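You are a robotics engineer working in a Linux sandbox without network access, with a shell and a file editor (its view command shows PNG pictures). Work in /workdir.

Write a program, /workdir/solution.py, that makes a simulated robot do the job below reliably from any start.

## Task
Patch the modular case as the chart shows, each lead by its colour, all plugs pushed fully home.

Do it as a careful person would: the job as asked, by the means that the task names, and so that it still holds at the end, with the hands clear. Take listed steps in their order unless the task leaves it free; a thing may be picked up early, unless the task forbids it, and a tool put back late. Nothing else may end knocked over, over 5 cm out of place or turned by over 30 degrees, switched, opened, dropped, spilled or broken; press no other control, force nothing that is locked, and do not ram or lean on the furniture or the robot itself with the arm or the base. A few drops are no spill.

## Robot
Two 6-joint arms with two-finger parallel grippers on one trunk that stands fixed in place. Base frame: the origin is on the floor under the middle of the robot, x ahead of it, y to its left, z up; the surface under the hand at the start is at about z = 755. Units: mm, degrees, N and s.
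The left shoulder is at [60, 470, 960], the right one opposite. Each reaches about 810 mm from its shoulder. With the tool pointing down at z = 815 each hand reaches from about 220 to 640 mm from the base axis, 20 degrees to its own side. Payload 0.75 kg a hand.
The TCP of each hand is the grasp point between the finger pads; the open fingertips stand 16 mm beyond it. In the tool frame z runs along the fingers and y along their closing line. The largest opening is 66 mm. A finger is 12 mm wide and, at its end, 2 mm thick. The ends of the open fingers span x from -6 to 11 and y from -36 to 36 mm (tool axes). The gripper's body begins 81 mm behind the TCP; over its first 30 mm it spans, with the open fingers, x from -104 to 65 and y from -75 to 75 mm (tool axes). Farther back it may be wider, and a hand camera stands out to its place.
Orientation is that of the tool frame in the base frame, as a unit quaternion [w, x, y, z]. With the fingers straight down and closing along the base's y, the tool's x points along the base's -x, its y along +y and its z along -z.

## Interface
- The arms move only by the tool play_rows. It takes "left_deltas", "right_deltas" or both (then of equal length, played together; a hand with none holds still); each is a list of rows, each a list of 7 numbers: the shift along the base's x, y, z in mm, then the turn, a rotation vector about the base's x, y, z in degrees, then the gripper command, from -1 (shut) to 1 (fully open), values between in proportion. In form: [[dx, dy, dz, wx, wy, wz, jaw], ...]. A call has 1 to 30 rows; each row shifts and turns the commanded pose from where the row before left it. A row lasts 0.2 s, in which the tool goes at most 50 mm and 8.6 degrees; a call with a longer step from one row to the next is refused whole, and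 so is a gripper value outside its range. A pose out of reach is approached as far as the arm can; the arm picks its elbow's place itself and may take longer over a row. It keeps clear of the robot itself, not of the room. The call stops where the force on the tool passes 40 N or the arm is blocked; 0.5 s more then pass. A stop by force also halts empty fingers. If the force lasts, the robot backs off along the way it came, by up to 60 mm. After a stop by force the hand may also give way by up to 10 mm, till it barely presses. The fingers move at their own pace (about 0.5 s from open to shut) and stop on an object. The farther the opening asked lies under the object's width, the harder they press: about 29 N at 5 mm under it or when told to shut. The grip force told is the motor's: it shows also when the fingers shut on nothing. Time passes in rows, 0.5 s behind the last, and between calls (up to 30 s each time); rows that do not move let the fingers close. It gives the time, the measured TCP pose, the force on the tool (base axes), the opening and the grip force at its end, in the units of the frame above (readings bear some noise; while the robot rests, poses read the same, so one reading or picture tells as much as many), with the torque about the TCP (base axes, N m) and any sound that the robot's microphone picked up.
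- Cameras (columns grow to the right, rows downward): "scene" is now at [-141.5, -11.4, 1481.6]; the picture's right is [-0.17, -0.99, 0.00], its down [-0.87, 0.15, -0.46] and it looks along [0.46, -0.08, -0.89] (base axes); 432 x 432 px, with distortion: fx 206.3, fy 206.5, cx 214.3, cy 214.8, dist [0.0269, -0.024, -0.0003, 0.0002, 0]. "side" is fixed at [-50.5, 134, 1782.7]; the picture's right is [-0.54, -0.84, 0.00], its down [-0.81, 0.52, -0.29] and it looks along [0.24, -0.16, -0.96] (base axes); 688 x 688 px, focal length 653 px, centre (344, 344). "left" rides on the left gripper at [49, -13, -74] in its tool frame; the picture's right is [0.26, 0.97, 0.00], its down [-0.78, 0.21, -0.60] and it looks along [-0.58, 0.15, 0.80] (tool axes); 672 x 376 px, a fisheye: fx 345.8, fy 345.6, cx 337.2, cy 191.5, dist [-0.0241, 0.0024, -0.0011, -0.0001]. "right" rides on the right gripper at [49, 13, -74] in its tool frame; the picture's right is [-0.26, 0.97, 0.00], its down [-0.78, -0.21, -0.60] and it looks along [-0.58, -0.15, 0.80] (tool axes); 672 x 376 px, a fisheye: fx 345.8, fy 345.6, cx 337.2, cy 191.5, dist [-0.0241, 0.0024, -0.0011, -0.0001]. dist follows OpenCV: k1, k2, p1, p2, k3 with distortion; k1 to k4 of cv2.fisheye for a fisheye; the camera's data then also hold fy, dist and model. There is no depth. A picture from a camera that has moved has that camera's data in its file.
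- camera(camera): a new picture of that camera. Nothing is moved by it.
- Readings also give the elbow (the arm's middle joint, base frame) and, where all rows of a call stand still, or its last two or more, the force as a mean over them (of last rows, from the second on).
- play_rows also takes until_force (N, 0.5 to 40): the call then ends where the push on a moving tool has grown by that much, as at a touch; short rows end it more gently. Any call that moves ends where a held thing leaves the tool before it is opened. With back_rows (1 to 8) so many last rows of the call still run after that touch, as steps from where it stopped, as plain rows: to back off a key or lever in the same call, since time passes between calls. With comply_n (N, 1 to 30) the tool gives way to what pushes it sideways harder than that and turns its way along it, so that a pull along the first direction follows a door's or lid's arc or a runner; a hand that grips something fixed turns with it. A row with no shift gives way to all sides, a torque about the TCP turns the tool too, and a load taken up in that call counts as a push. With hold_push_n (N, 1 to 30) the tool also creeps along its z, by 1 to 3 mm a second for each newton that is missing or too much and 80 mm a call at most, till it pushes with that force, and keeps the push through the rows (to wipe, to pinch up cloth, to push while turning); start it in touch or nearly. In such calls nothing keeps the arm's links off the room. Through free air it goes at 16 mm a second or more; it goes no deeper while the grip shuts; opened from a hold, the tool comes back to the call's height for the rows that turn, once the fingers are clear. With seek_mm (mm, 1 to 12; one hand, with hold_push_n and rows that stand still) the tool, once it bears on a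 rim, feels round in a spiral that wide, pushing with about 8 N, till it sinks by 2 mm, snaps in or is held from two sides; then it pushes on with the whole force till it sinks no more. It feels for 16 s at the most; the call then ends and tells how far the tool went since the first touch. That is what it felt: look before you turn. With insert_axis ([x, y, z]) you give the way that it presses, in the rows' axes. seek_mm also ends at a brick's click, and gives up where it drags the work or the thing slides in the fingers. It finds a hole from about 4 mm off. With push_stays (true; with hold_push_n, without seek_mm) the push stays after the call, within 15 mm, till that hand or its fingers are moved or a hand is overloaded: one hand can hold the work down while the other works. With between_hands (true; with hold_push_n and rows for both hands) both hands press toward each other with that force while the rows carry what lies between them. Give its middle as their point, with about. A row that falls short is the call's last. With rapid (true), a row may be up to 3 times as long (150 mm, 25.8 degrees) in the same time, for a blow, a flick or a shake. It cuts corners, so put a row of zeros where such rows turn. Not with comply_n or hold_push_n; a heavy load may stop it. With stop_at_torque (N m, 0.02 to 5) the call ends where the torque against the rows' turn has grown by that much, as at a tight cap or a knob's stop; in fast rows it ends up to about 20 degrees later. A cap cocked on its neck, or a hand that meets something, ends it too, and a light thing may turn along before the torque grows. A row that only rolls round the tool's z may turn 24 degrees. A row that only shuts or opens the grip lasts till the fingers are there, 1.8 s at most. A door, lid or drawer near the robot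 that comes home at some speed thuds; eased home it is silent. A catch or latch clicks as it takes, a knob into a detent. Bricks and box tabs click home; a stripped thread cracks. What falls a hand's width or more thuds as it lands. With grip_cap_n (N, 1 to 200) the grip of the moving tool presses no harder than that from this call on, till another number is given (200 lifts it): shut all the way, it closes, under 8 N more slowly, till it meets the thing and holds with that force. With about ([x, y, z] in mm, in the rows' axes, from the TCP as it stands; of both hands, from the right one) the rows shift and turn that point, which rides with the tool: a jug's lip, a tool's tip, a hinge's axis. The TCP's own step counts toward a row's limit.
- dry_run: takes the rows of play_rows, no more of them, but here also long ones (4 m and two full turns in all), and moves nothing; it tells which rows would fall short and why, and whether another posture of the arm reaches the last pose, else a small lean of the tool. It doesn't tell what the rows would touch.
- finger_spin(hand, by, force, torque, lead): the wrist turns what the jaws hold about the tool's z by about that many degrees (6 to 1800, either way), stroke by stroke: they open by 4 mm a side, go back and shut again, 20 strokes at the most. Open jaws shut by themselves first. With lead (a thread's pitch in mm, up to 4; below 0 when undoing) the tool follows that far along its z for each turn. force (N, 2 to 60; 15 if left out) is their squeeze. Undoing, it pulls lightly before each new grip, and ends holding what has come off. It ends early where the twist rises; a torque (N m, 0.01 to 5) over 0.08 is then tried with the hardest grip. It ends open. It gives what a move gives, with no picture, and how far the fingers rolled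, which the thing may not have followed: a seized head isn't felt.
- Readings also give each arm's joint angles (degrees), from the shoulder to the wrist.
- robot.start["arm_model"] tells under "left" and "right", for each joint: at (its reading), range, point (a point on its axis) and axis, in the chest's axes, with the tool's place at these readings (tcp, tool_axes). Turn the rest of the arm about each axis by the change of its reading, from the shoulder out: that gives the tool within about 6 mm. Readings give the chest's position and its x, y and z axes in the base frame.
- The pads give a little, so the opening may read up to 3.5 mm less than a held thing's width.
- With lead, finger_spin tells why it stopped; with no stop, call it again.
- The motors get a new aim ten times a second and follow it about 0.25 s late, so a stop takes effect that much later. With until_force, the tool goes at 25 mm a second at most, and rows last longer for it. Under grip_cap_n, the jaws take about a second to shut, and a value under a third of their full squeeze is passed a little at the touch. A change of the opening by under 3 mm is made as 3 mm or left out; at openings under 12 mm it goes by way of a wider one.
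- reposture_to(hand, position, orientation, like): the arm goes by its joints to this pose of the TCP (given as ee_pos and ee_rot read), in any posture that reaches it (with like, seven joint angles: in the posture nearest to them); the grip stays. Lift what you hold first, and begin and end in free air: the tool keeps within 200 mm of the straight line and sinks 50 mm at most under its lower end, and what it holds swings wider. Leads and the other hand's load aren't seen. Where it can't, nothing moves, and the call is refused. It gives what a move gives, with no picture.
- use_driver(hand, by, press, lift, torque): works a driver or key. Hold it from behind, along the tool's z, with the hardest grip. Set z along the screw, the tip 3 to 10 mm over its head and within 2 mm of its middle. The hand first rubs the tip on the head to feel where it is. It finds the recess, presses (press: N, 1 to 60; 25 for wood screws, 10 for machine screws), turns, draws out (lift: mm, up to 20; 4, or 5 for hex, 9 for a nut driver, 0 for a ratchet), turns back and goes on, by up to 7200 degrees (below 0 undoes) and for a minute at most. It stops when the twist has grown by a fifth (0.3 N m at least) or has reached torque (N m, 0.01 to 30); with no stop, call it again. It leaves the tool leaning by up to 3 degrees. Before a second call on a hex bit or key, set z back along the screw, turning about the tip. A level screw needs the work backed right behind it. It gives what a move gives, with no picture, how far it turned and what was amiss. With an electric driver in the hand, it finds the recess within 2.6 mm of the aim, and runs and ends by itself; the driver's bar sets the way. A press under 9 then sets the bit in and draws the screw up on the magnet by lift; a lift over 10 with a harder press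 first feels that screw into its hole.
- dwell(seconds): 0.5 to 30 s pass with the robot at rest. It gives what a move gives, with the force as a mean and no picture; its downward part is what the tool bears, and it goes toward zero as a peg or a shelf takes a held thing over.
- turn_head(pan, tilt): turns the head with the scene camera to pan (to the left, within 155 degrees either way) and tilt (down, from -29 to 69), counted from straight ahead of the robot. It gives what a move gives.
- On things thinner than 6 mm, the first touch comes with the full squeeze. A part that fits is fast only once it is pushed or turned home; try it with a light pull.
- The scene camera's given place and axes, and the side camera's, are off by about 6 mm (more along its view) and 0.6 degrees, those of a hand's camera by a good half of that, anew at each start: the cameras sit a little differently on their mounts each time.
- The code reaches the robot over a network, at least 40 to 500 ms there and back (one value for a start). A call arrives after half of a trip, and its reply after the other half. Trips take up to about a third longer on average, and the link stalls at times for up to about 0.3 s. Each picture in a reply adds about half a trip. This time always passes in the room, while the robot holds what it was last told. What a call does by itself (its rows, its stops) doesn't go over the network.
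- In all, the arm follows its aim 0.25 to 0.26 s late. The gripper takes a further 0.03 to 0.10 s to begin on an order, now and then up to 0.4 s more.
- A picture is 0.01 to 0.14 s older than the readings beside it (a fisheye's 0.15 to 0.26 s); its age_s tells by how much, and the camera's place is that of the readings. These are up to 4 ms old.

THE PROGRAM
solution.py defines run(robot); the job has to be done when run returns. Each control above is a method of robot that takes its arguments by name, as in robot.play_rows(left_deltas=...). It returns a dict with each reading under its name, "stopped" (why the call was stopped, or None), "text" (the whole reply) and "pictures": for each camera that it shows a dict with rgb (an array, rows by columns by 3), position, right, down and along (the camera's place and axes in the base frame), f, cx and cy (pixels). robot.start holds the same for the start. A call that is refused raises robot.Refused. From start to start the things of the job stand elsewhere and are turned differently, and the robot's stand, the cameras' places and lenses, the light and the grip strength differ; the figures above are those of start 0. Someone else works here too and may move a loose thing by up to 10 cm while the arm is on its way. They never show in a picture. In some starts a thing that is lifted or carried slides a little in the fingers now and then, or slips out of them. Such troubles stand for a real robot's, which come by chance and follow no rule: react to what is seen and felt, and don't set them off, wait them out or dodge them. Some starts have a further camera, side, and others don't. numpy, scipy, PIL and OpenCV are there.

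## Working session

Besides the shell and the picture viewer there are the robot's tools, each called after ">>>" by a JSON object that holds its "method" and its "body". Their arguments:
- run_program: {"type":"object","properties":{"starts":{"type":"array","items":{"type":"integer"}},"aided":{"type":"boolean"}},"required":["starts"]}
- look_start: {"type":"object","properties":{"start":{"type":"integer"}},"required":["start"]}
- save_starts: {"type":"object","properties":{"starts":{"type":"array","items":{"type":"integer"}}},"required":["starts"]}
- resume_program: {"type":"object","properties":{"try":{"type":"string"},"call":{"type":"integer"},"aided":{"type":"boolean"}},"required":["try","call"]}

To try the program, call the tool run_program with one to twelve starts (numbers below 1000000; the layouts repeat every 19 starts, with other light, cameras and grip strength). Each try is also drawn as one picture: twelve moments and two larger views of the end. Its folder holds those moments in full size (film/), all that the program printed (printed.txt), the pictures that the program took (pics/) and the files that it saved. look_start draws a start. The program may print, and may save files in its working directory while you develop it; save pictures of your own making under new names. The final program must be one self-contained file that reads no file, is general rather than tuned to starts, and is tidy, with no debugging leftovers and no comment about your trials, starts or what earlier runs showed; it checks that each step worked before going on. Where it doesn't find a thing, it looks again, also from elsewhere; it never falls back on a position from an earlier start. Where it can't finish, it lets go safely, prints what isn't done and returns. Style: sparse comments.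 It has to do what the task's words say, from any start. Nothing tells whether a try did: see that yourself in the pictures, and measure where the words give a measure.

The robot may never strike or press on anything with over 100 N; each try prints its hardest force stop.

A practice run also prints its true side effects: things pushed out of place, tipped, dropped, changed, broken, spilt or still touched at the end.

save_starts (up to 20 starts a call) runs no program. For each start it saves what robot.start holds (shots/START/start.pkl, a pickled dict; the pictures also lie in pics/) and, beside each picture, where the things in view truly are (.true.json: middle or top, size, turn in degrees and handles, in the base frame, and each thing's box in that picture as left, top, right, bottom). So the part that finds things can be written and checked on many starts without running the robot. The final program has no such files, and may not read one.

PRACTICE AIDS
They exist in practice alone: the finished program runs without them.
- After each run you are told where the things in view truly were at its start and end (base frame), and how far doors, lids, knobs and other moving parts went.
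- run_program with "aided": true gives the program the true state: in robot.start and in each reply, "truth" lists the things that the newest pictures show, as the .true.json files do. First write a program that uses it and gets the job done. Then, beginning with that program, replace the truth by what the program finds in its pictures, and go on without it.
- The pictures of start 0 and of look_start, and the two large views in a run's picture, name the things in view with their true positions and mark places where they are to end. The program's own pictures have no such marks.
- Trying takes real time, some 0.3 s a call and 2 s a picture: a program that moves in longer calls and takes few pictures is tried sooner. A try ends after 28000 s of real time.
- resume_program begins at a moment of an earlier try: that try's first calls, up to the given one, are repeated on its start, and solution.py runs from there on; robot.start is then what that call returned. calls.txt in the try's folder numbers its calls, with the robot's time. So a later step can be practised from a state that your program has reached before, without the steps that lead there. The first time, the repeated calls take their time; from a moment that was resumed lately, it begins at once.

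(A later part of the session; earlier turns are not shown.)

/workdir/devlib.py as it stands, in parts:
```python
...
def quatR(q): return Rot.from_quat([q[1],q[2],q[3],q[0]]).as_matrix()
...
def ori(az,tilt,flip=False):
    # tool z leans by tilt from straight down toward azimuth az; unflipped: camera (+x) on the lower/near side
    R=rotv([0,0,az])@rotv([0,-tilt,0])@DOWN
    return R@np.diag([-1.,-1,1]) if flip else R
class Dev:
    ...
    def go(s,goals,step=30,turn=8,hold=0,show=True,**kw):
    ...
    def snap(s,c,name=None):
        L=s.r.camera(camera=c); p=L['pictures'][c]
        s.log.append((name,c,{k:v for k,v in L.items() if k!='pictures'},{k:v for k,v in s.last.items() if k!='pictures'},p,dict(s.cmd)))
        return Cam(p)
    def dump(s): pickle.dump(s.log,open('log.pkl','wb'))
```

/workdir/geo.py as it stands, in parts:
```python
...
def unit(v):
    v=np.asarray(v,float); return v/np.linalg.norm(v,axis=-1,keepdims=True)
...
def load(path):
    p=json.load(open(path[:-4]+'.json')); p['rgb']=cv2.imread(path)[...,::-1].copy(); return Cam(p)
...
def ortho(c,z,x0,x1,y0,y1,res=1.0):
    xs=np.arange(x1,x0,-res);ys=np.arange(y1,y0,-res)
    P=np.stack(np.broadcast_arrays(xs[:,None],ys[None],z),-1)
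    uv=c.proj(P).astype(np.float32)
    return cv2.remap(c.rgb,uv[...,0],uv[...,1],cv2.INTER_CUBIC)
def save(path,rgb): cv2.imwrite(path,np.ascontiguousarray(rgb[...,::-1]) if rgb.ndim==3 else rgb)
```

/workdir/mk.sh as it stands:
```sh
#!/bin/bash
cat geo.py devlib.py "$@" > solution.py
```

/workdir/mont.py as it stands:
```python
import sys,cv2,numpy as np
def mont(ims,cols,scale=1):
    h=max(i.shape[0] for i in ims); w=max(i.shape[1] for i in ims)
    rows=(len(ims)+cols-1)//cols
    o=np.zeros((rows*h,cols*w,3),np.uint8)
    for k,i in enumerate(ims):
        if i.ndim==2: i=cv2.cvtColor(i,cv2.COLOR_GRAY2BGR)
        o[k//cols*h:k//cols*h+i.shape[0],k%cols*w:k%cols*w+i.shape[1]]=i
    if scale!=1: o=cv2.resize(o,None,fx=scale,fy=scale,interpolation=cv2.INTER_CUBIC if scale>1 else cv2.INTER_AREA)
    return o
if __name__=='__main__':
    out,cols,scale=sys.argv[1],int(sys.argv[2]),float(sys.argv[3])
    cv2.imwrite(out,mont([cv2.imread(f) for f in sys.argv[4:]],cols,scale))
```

View /workdir/v/a.png

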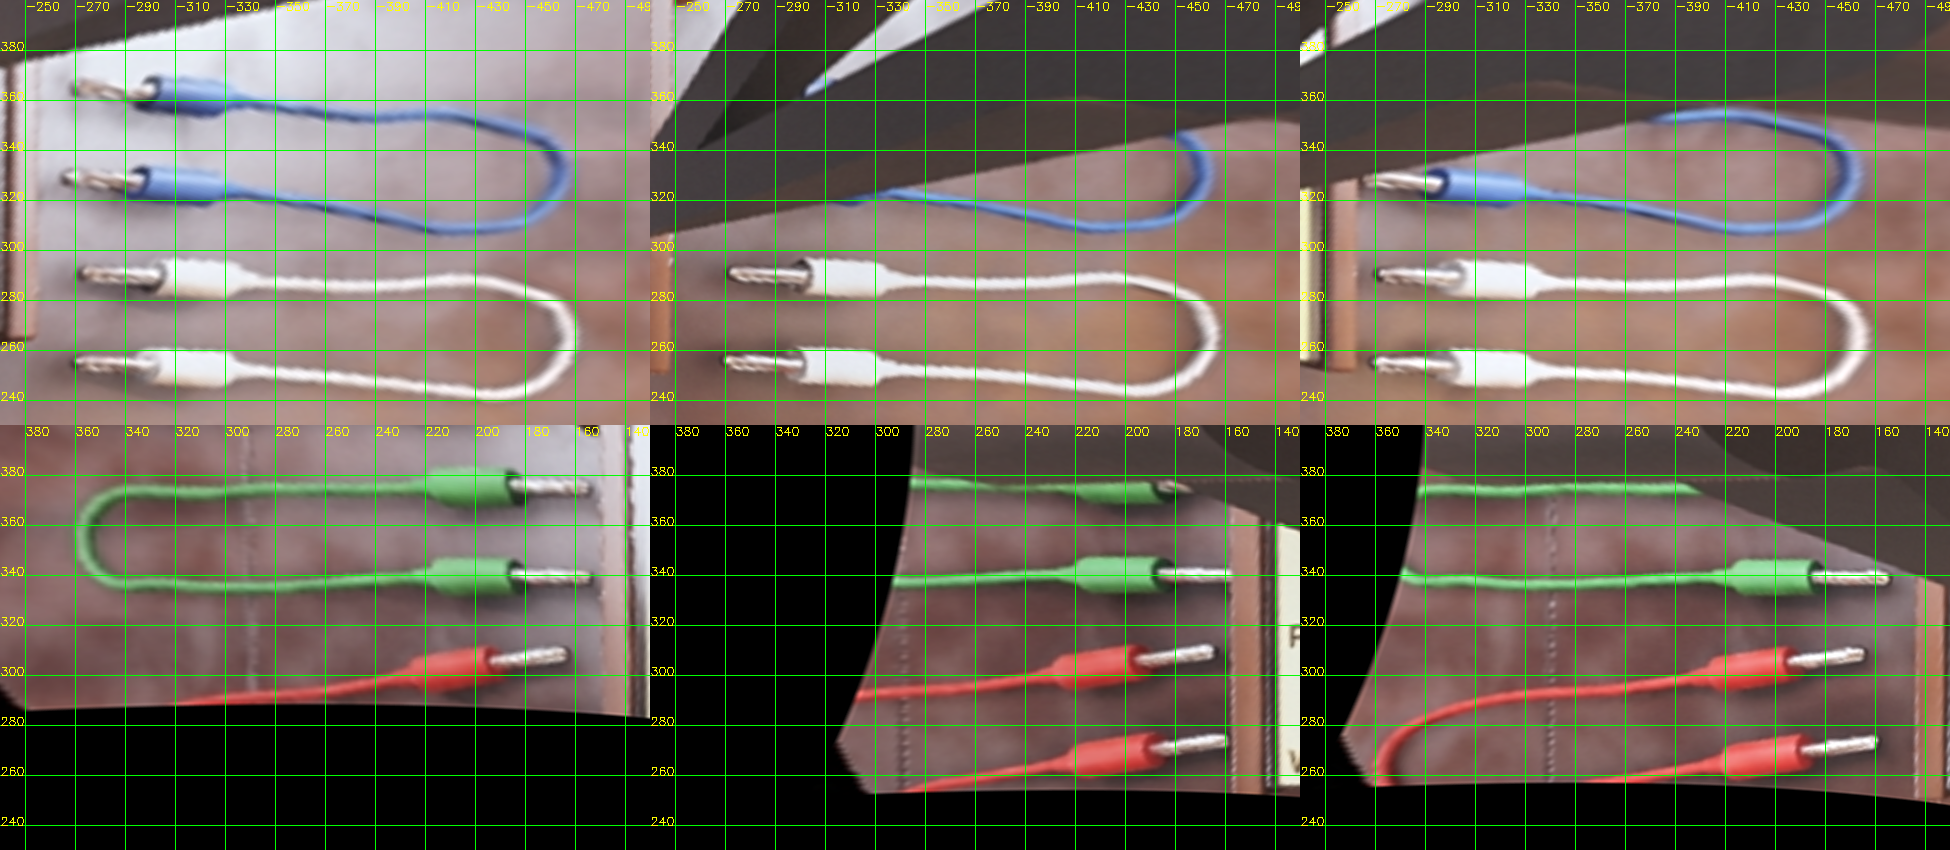

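```bash
cd /workdir; python3 - <<'E'
from geo import *
from mont import mont
ims=[]
for s in (1,2,3,4,5,8):
    c=load(f'shots/{s}/pics/000_side.png')
    o=ortho(c,833,-50,350,-550,450,1).copy(); o=(255*(o/255.)**.6).astype(np.uint8)
    for x in range(0,350,50):
        cv2.line(o,(0,350-x),(1000,350-x),(0,255,0)); cv2.putText(o,str(x),(12,350-x),0,.4,(255,255,0))
    ims.append(o); print(c.pos)
save('v/a.png',mont(ims,2))
E
```

```text
[ 552.2 -122.2 1817.2]
[ 531.3 -190.9 1796.9]
[ 489.8 -180.6 2173.1]
[ 389.2  173.5 2157.7]
[ 495.8  235.4 1801.7]
[ -77.2 -130.1 1815.6]
```

View /workdir/v/a.png

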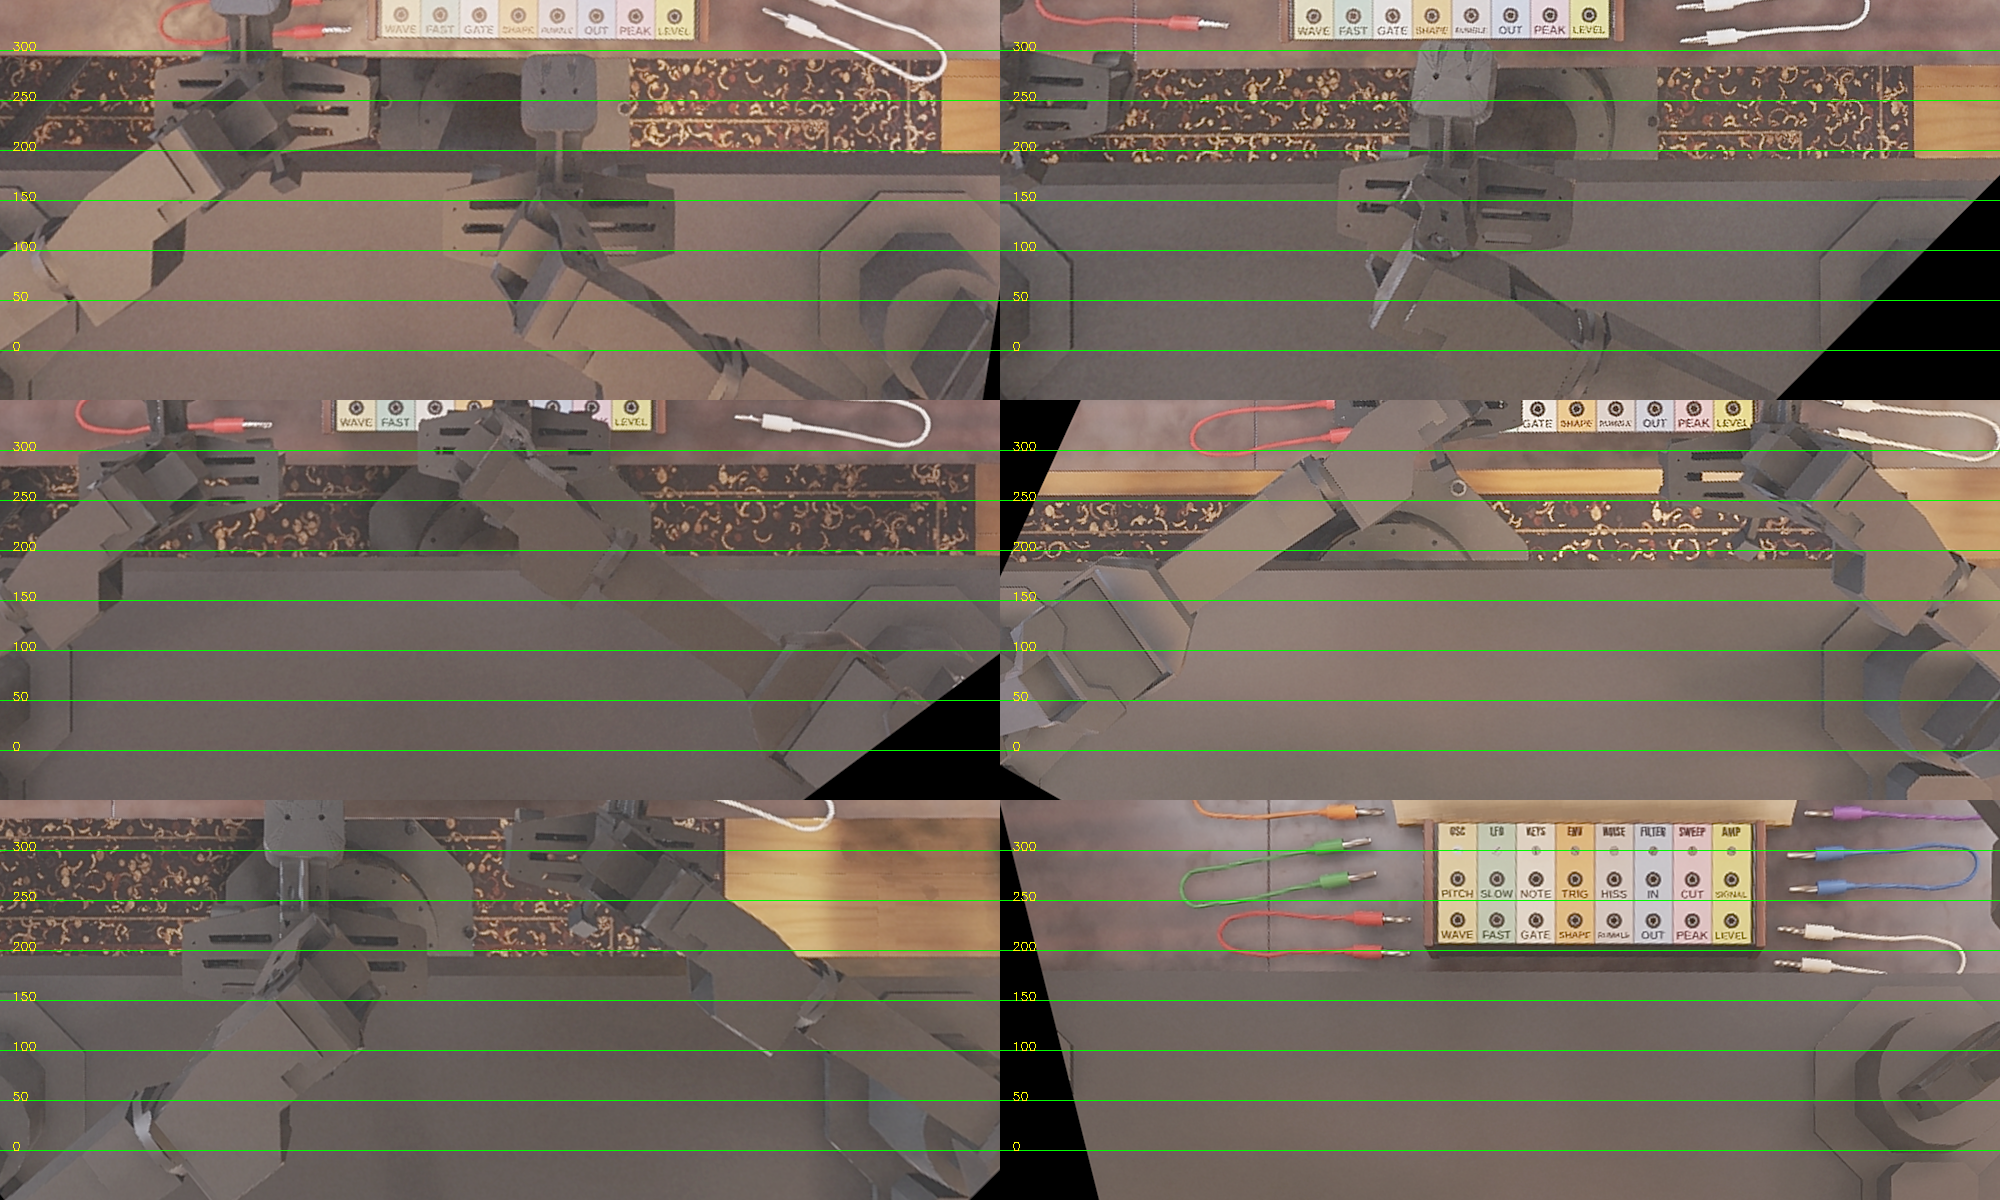

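```bash
cd /workdir; cat >> geo.py <<'E'
class Kin:
    J=[0,1,3,4,5,6]
    def __init__(s,start,h):
        m=start['arm_model'][h]; A=np.array(start['chest axes']).T; o=np.array(start['chest position'])
        s.q0=np.array(m['at'])[s.J]; s.lim=np.array(m['range'])[s.J]
        s.pt=np.array(m['point'])[s.J]@A.T+o; s.ax=unit(np.array(m['axis'])[s.J]@A.T)
        s.tcp=A@np.array(m['tcp'])+o; u,_,v=np.linalg.svd(A@np.array(m['tool_axes']).T); s.R0=u@v
    def fk(s,q,jac=False):
        R=np.eye(3);t=np.zeros(3);P=[];W=[]
        for r,pt,ax in zip(Rot.from_rotvec(s.ax*np.radians(q-s.q0)[:,None]).as_matrix(),s.pt,s.ax):
            P.append(R@pt+t);W.append(R@ax);t=t+R@(pt-r@pt);R=R@r
        p=R@s.tcp+t
        if jac:
            W=np.array(W);return p,R@s.R0,np.vstack([np.cross(W,p-np.array(P)).T*np.pi/180,W.T])
        return p,R@s.R0
    def ik(s,p,R,q):
        q=np.array(q,float)
        for _ in range(40):
            p1,R1,J=s.fk(q,True); e=np.r_[p-p1,3*np.degrees(Rot.from_matrix(R@R1.T).as_rotvec())]
            if np.abs(e).max()<.01:break
            J[3:]*=3; d=np.linalg.solve(J.T@J+1e-2*np.eye(6),J.T@e); q+=d*min(1,20/np.abs(d).max())
        return q
E
cat > e2.py <<'E'
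def run(robot):
    d=Dev(robot); rec=[]
    K={h:Kin(robot.start,h) for h in d.cmd}
    rng=np.random.default_rng(0)
    def rd(): rec.append((dict(d.cmd),{k:v for k,v in d.last.items() if k not in('pictures','truth')}))
    d.go({'left':([300,160,930],ori(-20,15)),'right':([280,-150,930],ori(20,15))},hold=2); rd()
    q={h:K[h].ik(*d.cmd[h],np.array(d.last[h+'_joint angles'])[Kin.J]) for h in K}
    for sg in [1]*8+[-1]*16+[1]*8:
        for h in K: q[h]=q[h]+sg*np.array([.25,.25,.25,.5,.5,.5])
        d.go({h:K[h].fk(q[h]) for h in K},show=False); rd()
    for i in range(12):
        g={'left':([300,160,960]+rng.uniform(-40,40,3),ori(-20+rng.uniform(-30,30),rng.uniform(-10,35))),'right':([280,-150,960]+rng.uniform(-40,40,3),ori(20+rng.uniform(-30,30),rng.uniform(-10,35)))}
        d.go(g,hold=1); rd()
        d.snap('right'); d.snap('left')
    for i in range(3):
        d.last=robot.dwell(seconds=2); rd()
    pickle.dump((robot.start['arm_model'],rec),open('rec.pkl','wb'))
    d.dump()
E
./mk.sh e2.py
```

```text
(no output)
```

>>> {"method": "run_program", "body": {"starts": [0]}}

```text
start 0: the program ran to its end; ended at 60 s after 72 calls; force stops 0; side effects: none; picture: runs/003_start0/film.png
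truly, at the start (base frame, mm): red modular lead middle [273.0, 301.0, 758.0]; red modular plug middle [271.0, 194.0, 762.0], turned 57.0 degrees; red modular plug middle [307.0, 199.0, 762.0], turned -180.0 degrees; white modular lead middle [267.0, -413.0, 758.0]; white modular plug middle [254.0, -306.0, 762.0], turned 143.0 degrees; white modular plug middle [290.0, -308.0, 762.0], turned 36.0 degrees; green modular lead middle [360.0, 297.0, 758.0]; green modular plug middle [342.0, 190.0, 762.0], turned 11.0 degrees; green modular plug middle [378.0, 190.0, 762.0], turned 167.0 degrees; blue modular lead middle [336.0, -408.0, 758.0]; blue modular plug middle [328.0, -301.0, 762.0], turned 159.0 degrees; blue modular plug middle [364.0, -304.0, 762.0], turned 50.0 degrees; orange modular lead middle [434.0, 315.0, 758.0]; orange modular plug middle [416.0, 209.0, 762.0], turned 12.0 degrees; orange modular plug middle [452.0, 208.0, 762.0], turned 173.0 degrees; purple modular lead middle [434.0, -417.0, 758.0]
truly, at the end (base frame, mm): red modular lead middle [273.0, 301.0, 758.0]; red modular plug middle [271.0, 194.0, 762.0], turned 57.0 degrees; red modular plug middle [307.0, 199.0, 762.0], turned -180.0 degrees; white modular lead middle [267.0, -413.0, 758.0]; white modular plug middle [254.0, -306.0, 762.0], turned 143.0 degrees; white modular plug middle [290.0, -308.0, 762.0], turned 36.0 degrees; green modular lead middle [360.0, 297.0, 758.0]; green modular plug middle [342.0, 190.0, 762.0], turned 11.0 degrees; green modular plug middle [378.0, 190.0, 762.0], turned 167.0 degrees; blue modular lead middle [336.0, -408.0, 758.0]; blue modular plug middle [328.0, -301.0, 762.0], turned 159.0 degrees; blue modular plug middle [364.0, -304.0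, 762.0], turned 50.0 degrees; orange modular lead middle [434.0, 315.0, 758.0]; orange modular plug middle [416.0, 209.0, 762.0], turned 12.0 degrees; orange modular plug middle [452.0, 208.0, 762.0], turned 173.0 degrees; purple modular lead middle [434.0, -417.0, 758.0]
[305.7 145.7 967.5] err=[ -3.3   3.6 -10.5] rot=[ 0.9  0.8 -0.1] F=[-2.7, 2.0, -8.2] w=66.0 g=0.1 q=[54.4, 7.4, 0.0, 100.9, -3.3, 66.1, 25.7]
t=36.5 right cmd=[ 311.2 -171.8  969.9] err=[-1.  -2.5  7.4] rot=[ 0.8 -0.4  0.6] F=[1.6, 1.7, 5.5] w=66.0 g=0.0 q=[62.3, -0.2, 0.0, 110.9, -29.0, 60.3, 79.4]
t=38.5 left cmd=[323.  139.1 990.1] err=[-3.   2.7 -0.1] rot=[-0.6  0.5 -0. ] F=[-9.3, 10.5, -4.9] w=66.0 g=0.0 q=[51.5, 9.1, 0.0, 92.0, 0.2, 73.7, 4.9]
t=38.5 right cmd=[ 252.  -154.   983.7] err=[-2.5 -3.8  4.5] rot=[ 0.4 -0.5 -0.2] F=[-7.0, -10.1, -3.9] w=66.0 g=0.0 q=[55.6, 5.2, 0.0, 97.7, 5.9, 81.3, 50.7]
t=40.2 left cmd=[292.4 135.9 927.3] err=[0.3 2.5 4.3] rot=[-0.9 -0.3  0.2] F=[1.6, -1.8, 5.5] w=66.0 g=0.1 q=[55.9, 10.8, 0.0, 101.2, -2.1, 64.6, 41.7]
t=40.2 right cmd=[ 293.8 -174.   995.4] err=[-2.6 -3.5  3.8] rot=[ 0.6  0.2 -0.2] F=[-8.4, -8.1, -4.3] w=66.0 g=0.0 q=[49.6, 6.1, 0.0, 94.3, 3.9, 83.5, 37.2]
t=42.2 left cmd=[310.3 194.2 955.2] err=[-1.8  0.2 -6.2] rot=[ 1.   0.6 -0.6] F=[7.3, -10.7, 1.9] w=66.0 g=0.1 q=[53.8, 2.7, 0.0, 109.4, -12.2, 63.4, 65.5]
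t=42.2 right cmd=[ 274.  -140.4  999.6] err=[ 0.9 -0.6 -5. ] rot=[-0.6  1.7 -0.2] F=[7.3, 11.4, 1.7] w=66.0 g=0.0 q=[57.3, 1.8, 0.0, 101.0, -0.9, 68.2, 10.9]
t=44.6 left cmd=[320.6 159.8 962.3] err=[-4.   3.6  0.4] rot=[-0.4 -0.2 -0.2] F=[-8.2, 9.6, -3.8] w=66.0 g=0.1 q=[53.3, 6.5, 0.0, 101.2, -7.2, 66.6, 52.9]
t=44.6 right cmd=[ 298.8 -133.1  994.6] err=[-2.8 -5.3  3.8] rot=[ 0.4 -0.2  0.5] F=[-4.6, -11.9, -2.6] w=66.0 g=0.0 q=[64.7, 3.7, 0.0, 100.5, -22.7, 67.9, 74.5]
t=46.7 left cmd=[334.2 197.4 921.2] err=[ 0.2  1.5 -6.2] rot=[ 0.8  0.2 -0.1] F=[6.2, -10.3, -0.4] w=66.0 g=0.0 q=[59.5, 3.3, 0.0, 122.4, -43.6, 45.8, 89.7]
t=46.7 right cmd=[ 316.6 -178.1  997.8] err=[-1.1  0.5 -3.2] rot=[-0.2  1.3  0.1] F=[6.8, 10.5, 0.8] w=66.0 g=0.0 q=[49.9, -8.3, 0.0, 116.0, -2.9, 46.6, 8.0]
t=49.1 left cmd=[298.4 138.6 984.2] err=[-3.   2.9 -1.3] rot=[-0.1 -0.4 -0.1] F=[-7.9, 10.1, -4.7] w=66.0 g=0.0 q=[55.4, 9.2, 0.0, 93.2, -2.0, 76.4, 61.0]
t=49.1 right cmd=[ 283.1 -154.6  994.5] err=[-2.6 -4.5  3.4] rot=[ 0.2 -0.4  0.5] F=[-3.9, -11.0, -3.9] w=66.0 g=0.1 q=[66.1, 0.2, 0.0, 105.0, -23.8, 69.2, 80.6]
t=51.7 left cmd=[309.1 122.3 977.5] err=[-0.8  0.4 -8.2] rot=[ 0.7  1.2 -0. ] F=[6.7, -11.1, 2.1] w=66.0 g=0.1 q=[55.3, 1.7, 0.0, 108.7, -2.6, 46.9, 7.7]
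t=51.7 right cmd=[ 281.  -115.7  925.3] err=[-2.2 -3.9  3.7] rot=[ 0.8  0.5 -0.1] F=[-7.7, -12.0, -1.7] w=66.0 g=0.0 q=[56.6, 18.5, 0.0, 90.6, 2.9, 77.3, 15.3]
```

```bash
cd /workdir; cat > an2.py <<'E'
from geo import *
exec(open('devlib.py').read())
np.set_printoptions(precision=2,suppress=True,linewidth=200)
st=pickle.load(open('shots/0/start.pkl','rb'))
am,rec=pickle.load(open('runs/003_start0/rec.pkl','rb'))
for h in('right',):
    K=Kin(st,h)
    for cmd,L in rec:
        q=np.array(L[h+'_joint angles'])[K.J]
        p,R,J=K.fk(q,True)
        qr=K.ik(np.array(L[h+'_ee_pos']),quatR(L[h+'_ee_rot']),q)
        qc=K.ik(*cmd[h],q)
        tau=(J[:3].T@np.array(L[h+'_ft_force']))*180/np.pi/1000+J[3:].T@np.array(L[h+'_moment'])
        print((p-L[h+'_ee_pos']).round(1),qr,qr-qc,tau)
E
python3 an2.py
```

```text
[ 0.2 -0.2  0. ] [ 60.52   3.9  112.7  -11.45  53.27  46.22] [ 0.06  0.24  0.13  0.66  0.35 -0.6 ] [ 0.77 -0.14 -4.11  0.07 -2.41  0.06]
[ 0.4 -0.1  0.2] [ 60.6    3.8  113.15 -11.29  53.26  46.71] [-0.11 -0.1   0.33  0.33 -0.15 -0.61] [ 0.16 -0.41 -3.46 -0.32 -1.94 -0.07]
[ 0.  -0.   0.1] [ 60.87   3.79 113.42 -10.94  53.76  47.26] [-0.08 -0.36  0.35  0.18 -0.16 -0.56] [ 0.06 -0.07 -1.72 -0.17 -1.24 -0.07]
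[0.3 0.  0.1] [ 61.05   3.81 113.5  -10.41  54.47  47.6 ] [-0.15 -0.59  0.18  0.2   0.05 -0.72] [ 0.25 -0.77 -2.67 -0.25 -1.59 -0.1 ]
[-0.1 -0.3  0.2] [ 61.08   3.89 113.72  -9.63  54.82  47.82] [-0.37 -0.76  0.15  0.49 -0.1  -1.  ] [ 0.26 -0.76 -2.27 -0.17 -1.33 -0.05]
[ 0.4 -0.   0.4] [ 61.22   3.81 114.06  -9.13  55.35  48.26] [-0.48 -1.09  0.24  0.49 -0.06 -1.06] [-0.4  -1.02 -2.14 -0.37 -1.09  0.01]
[-0.   0.  -0.1] [ 61.63   3.83 114.35  -8.77  55.8   49.06] [-0.32 -1.32  0.28  0.34 -0.12 -0.76] [ 0.08 -1.07 -1.65 -0.13 -0.8  -0.04]
[0.3 0.1 0.2] [ 62.01   3.85 114.47  -8.45  56.49  49.7 ] [-0.19 -1.55  0.15  0.17  0.08 -0.62] [-0.21 -1.62 -1.78 -0.34 -0.63 -0.05]
[-0.2 -0.1 -0.3] [ 62.31   3.92 115.15  -8.15  56.58  50.49] [-0.15 -1.73  0.58 -0.03 -0.34 -0.33] [-0.17 -0.96 -0.46 -0.27 -0.03 -0.08]
[ 0.2 -0.3 -0.2] [ 62.25   4.1  115.05  -8.1   56.63  50.17] [ 0.05 -1.3   0.73  0.51  0.21 -0.15] [0.08 0.06 1.44 0.24 1.09 0.07]
[ 0.  -0.5  0.1] [ 61.93   4.12 115.09  -8.49  55.99  49.39] [-0.03 -1.03  1.02  0.62  0.07 -0.43] [-0.04  0.52  2.07  0.24  1.3   0.06]
[-0.2  0.2 -0.2] [ 61.86   4.03 115.05  -9.2   55.57  49.36] [ 0.15 -0.87  1.22  0.41  0.15  0.04] [0.05 1.54 2.76 0.38 1.27 0.07]
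[-0.   0.1  0.1] [ 61.56   4.18 114.42  -9.43  55.34  48.35] [ 0.1  -0.47  0.85  0.68  0.43 -0.47] [0.17 1.89 2.92 0.4  1.13 0.07]
[ 0.3 -0.1 -0. ] [ 61.27   4.08 114.52  -9.93  54.71  48.01] [ 0.06 -0.32  1.2   0.68  0.3  -0.31] [0.21 1.97 2.44 0.43 0.89 0.09]
[-0.1  0.2 -0.1] [ 60.95   4.02 114.09 -10.26  54.19  47.5 ] [-0.01 -0.13  1.02  0.85  0.27 -0.32] [-0.04  2.22  1.97  0.31  0.5   0.08]
[ 0.2 -0.   0.2] [ 60.87   4.13 113.71 -11.3   53.92  47.25] [ 0.16  0.22  0.88  0.31  0.51 -0.07] [0.09 2.24 2.05 0.35 0.54 0.08]
[-0.1 -0.5 -0.4] [ 60.4    4.11 113.41 -11.33  53.32  46.24] [-0.05  0.45  0.84  0.79  0.4  -0.58] [-0.15  2.    0.81  0.15 -0.12  0.09]
[ 0.  -0.1  0.1] [ 60.14   3.94 113.06 -12.06  52.95  45.76] [-0.06  0.54  0.74  0.55  0.53 -0.56] [-0.08  2.56  1.86  0.28  0.18  0.06]
[-0.3  0.2 -0.1] [ 59.87   3.78 112.91 -12.16  52.21  45.2 ] [-0.08  0.62  0.84  0.95  0.29 -0.62] [0.06 3.04 2.29 0.3  0.42 0.05]
[-0.  -0.3 -0.2] [ 59.61   3.32 112.83 -12.58  51.55  44.34] [-0.1   0.42  1.01  1.03  0.14 -0.98] [ 0.47  2.16  1.16  0.43 -0.02  0.09]
[ 0. -0. -0.] [ 59.44   3.32 112.46 -13.28  51.36  44.16] [-0.01  0.67  0.89  0.84  0.45 -0.66] [0.2  2.7  2.12 0.44 0.42 0.09]
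[ 0.2  0.1 -0.2] [ 59.15   2.95 112.34 -13.67  50.6   43.84] [-0.06  0.54  1.02  0.95  0.19 -0.49] [0.55 2.83 2.13 0.57 0.39 0.12]
[-0.  -0.3 -0.3] [ 58.96   2.76 111.81 -14.23  50.12  43.08] [ 0.01  0.61  0.74  0.89  0.2  -0.74] [-0.03  1.7   0.21  0.12 -0.3   0.05]
[ 0.1 -0.4 -0.3] [ 58.75   2.4  111.76 -14.8   49.7   42.68] [ 0.04  0.49  0.94  0.82  0.28 -0.65] [0.32 2.97 2.36 0.53 0.48 0.1 ]
[-0.3  0.3  0. ] [ 58.28   2.28 111.35 -15.22  49.45  41.89] [-0.18  0.63  0.78  0.89  0.53 -0.93] [-0.11  2.54  1.84  0.3   0.39  0.08]
[-0.3 -0.1 -0.2] [ 58.28   2.38 111.14 -14.97  49.68  42.33] [-0.43  0.48  0.32  0.65  0.26 -0.99] [-0.14  1.21 -1.41 -0.31 -1.3  -0.08]
[ 0.1 -0.  -0.2] [ 58.66   2.33 111.22 -14.68  50.05  42.87] [-0.3   0.17  0.15  0.43  0.14 -0.95] [ 0.1   0.52 -2.01 -0.3  -1.65 -0.1 ]
[-0.1 -0.1 -0.1] [ 58.79   2.35 111.21 -13.66  50.67  43.14] [-0.42 -0.05 -0.11  0.95  0.26 -1.18] [ 0.26  0.34 -1.18 -0.05 -1.08 -0.02]
[ 0.2 -0.1 -0.2] [ 59.24   2.29 111.36 -13.59  51.19  43.99] [-0.22 -0.36 -0.21  0.52  0.27 -0.83] [-0.08 -0.98 -3.14 -0.38 -1.74 -0.05]
[ 0.2 -0.5 -0.1] [ 59.37   2.29 111.9  -13.14  51.23  44.31] [-0.33 -0.61  0.08  0.48 -0.19 -1.01] [-0.29 -0.92 -2.86 -0.52 -1.55 -0.12]
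[-0.4 -0.4 -0.7] [ 59.69   2.33 112.13 -12.81  51.91  44.79] [-0.27 -0.82  0.06  0.31 -0.01 -1.03] [-0.17 -1.04 -2.24 -0.42 -1.14 -0.09]
[0.4 0.1 0.1] [ 59.7    2.29 112.41 -11.88  52.36  45.16] [-0.5  -1.11  0.09  0.73 -0.05 -1.16] [ 0.14 -1.26 -2.34 -0.26 -1.16 -0.06]
[ 0.  -0.2 -0.6] [ 59.99   2.27 112.61 -11.61  53.2   45.71] [-0.47 -1.39  0.04  0.5   0.29 -1.11] [-0.23 -1.25 -0.67 -0.25 -0.08 -0.06]
[ 0.2 -0.3 -0.6] [ 61.2   -1.4  113.99 -26.76  45.66  53.26] [-0.49  0.51 -0.27  1.28  0.35 -1.77] [ 0.54  0.09 -3.79 -0.32 -2.13  0.07]
[0.2 0.3 0.2] [ 64.47   5.55 101.7   -8.13  67.45  58.81] [-0.22 -1.37  1.17 -0.04 -0.35 -0.62] [-0.54  0.97  3.8  -0.14  1.99 -0.1 ]
[ 0.3 -0.1  0.7] [ 64.44   2.52 101.85 -11.18  60.91  37.33] [-0.23  0.71  0.    0.86  0.23 -0.63] [ 0.72 -0.37 -4.27  0.11 -2.56  0.12]
[ 0.3 -0.2  0.2] [ 57.47   2.09 101.92  -0.32  71.12  11.47] [-0.5   0.8  -0.03  0.99  0.28 -0.78] [ 0.49  0.94 -1.64  0.18 -1.81  0.02]
[ 0.1 -0.2 -0.1] [ 62.36  -0.22 110.92 -29.09  60.27  79.58] [-0.13 -1.59  0.52  0.19 -0.18 -0.77] [-0.16 -1.9  -2.25 -0.51 -0.35  0.05]
[-0.2 -0.1 -0.1] [55.59  5.22 97.65  5.9  81.33 50.77] [ 0.1  -1.44  0.96 -0.21 -0.16  0.32] [ 0.22  0.81  4.08 -0.18  2.12  0.03]
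[ 0.2 -0.  -0.3] [49.65  6.05 94.3   3.86 83.52 37.32] [-0.35 -1.15  0.78  0.57  0.05 -0.23] [0.52 0.91 3.91 0.21 2.02 0.04]
[-0.1 -0.1 -0.4] [ 57.3    1.78 100.94  -0.92  68.23  10.84] [-0.76  1.05 -0.49  1.29  0.84 -0.91] [ 0.01 -0.01 -3.92  0.08 -2.52  0.05]
[-0.1 -0.1 -0.5] [ 64.66   3.66 100.45 -22.62  67.9   74.44] [-0.02 -1.62  1.36  0.06 -0.36 -0.43] [-1.15  0.36  3.92  0.34  2.34 -0.03]
[ 0.2 -0.3 -0.2] [ 49.98  -8.33 116.01  -2.96  46.56   8.14] [-0.33  0.6  -0.33  1.39  0.67 -1.02] [ 0.71  0.41 -3.37  0.13 -2.02 -0.05]
[-0.1  0.2 -0.3] [ 66.08   0.15 105.   -23.8   69.21  80.64] [ 0.22 -1.43  1.18 -0.32 -0.21 -0.11] [-1.12  0.78  4.04  0.47  2.11  0.02]
[ 0.5 -0.2  0.1] [56.67 18.49 90.62  2.9  77.28 15.41] [-0.43 -1.3   1.25  0.84 -0.32 -0.62] [ 0.06  0.88  4.41 -0.17  2.53  0.01]
[ 0.5 -0.3  0.1] [56.68 18.51 90.6   2.9  77.28 15.41] [-0.42 -1.28  1.23  0.84 -0.31 -0.61] [ 0.22  1.05  4.28 -0.14  2.34 -0.03]
[ 0.5 -0.3  0.1] [56.68 18.51 90.6   2.9  77.28 15.41] [-0.42 -1.28  1.23  0.84 -0.31 -0.61] [ 0.08  0.77  4.4  -0.17  2.55  0.01]
[ 0.5 -0.3  0.1] [56.68 18.51 90.6   2.9  77.28 15.41] [-0.42 -1.28  1.23  0.84 -0.31 -0.61] [0.64 1.11 4.37 0.12 2.39 0.05]
```

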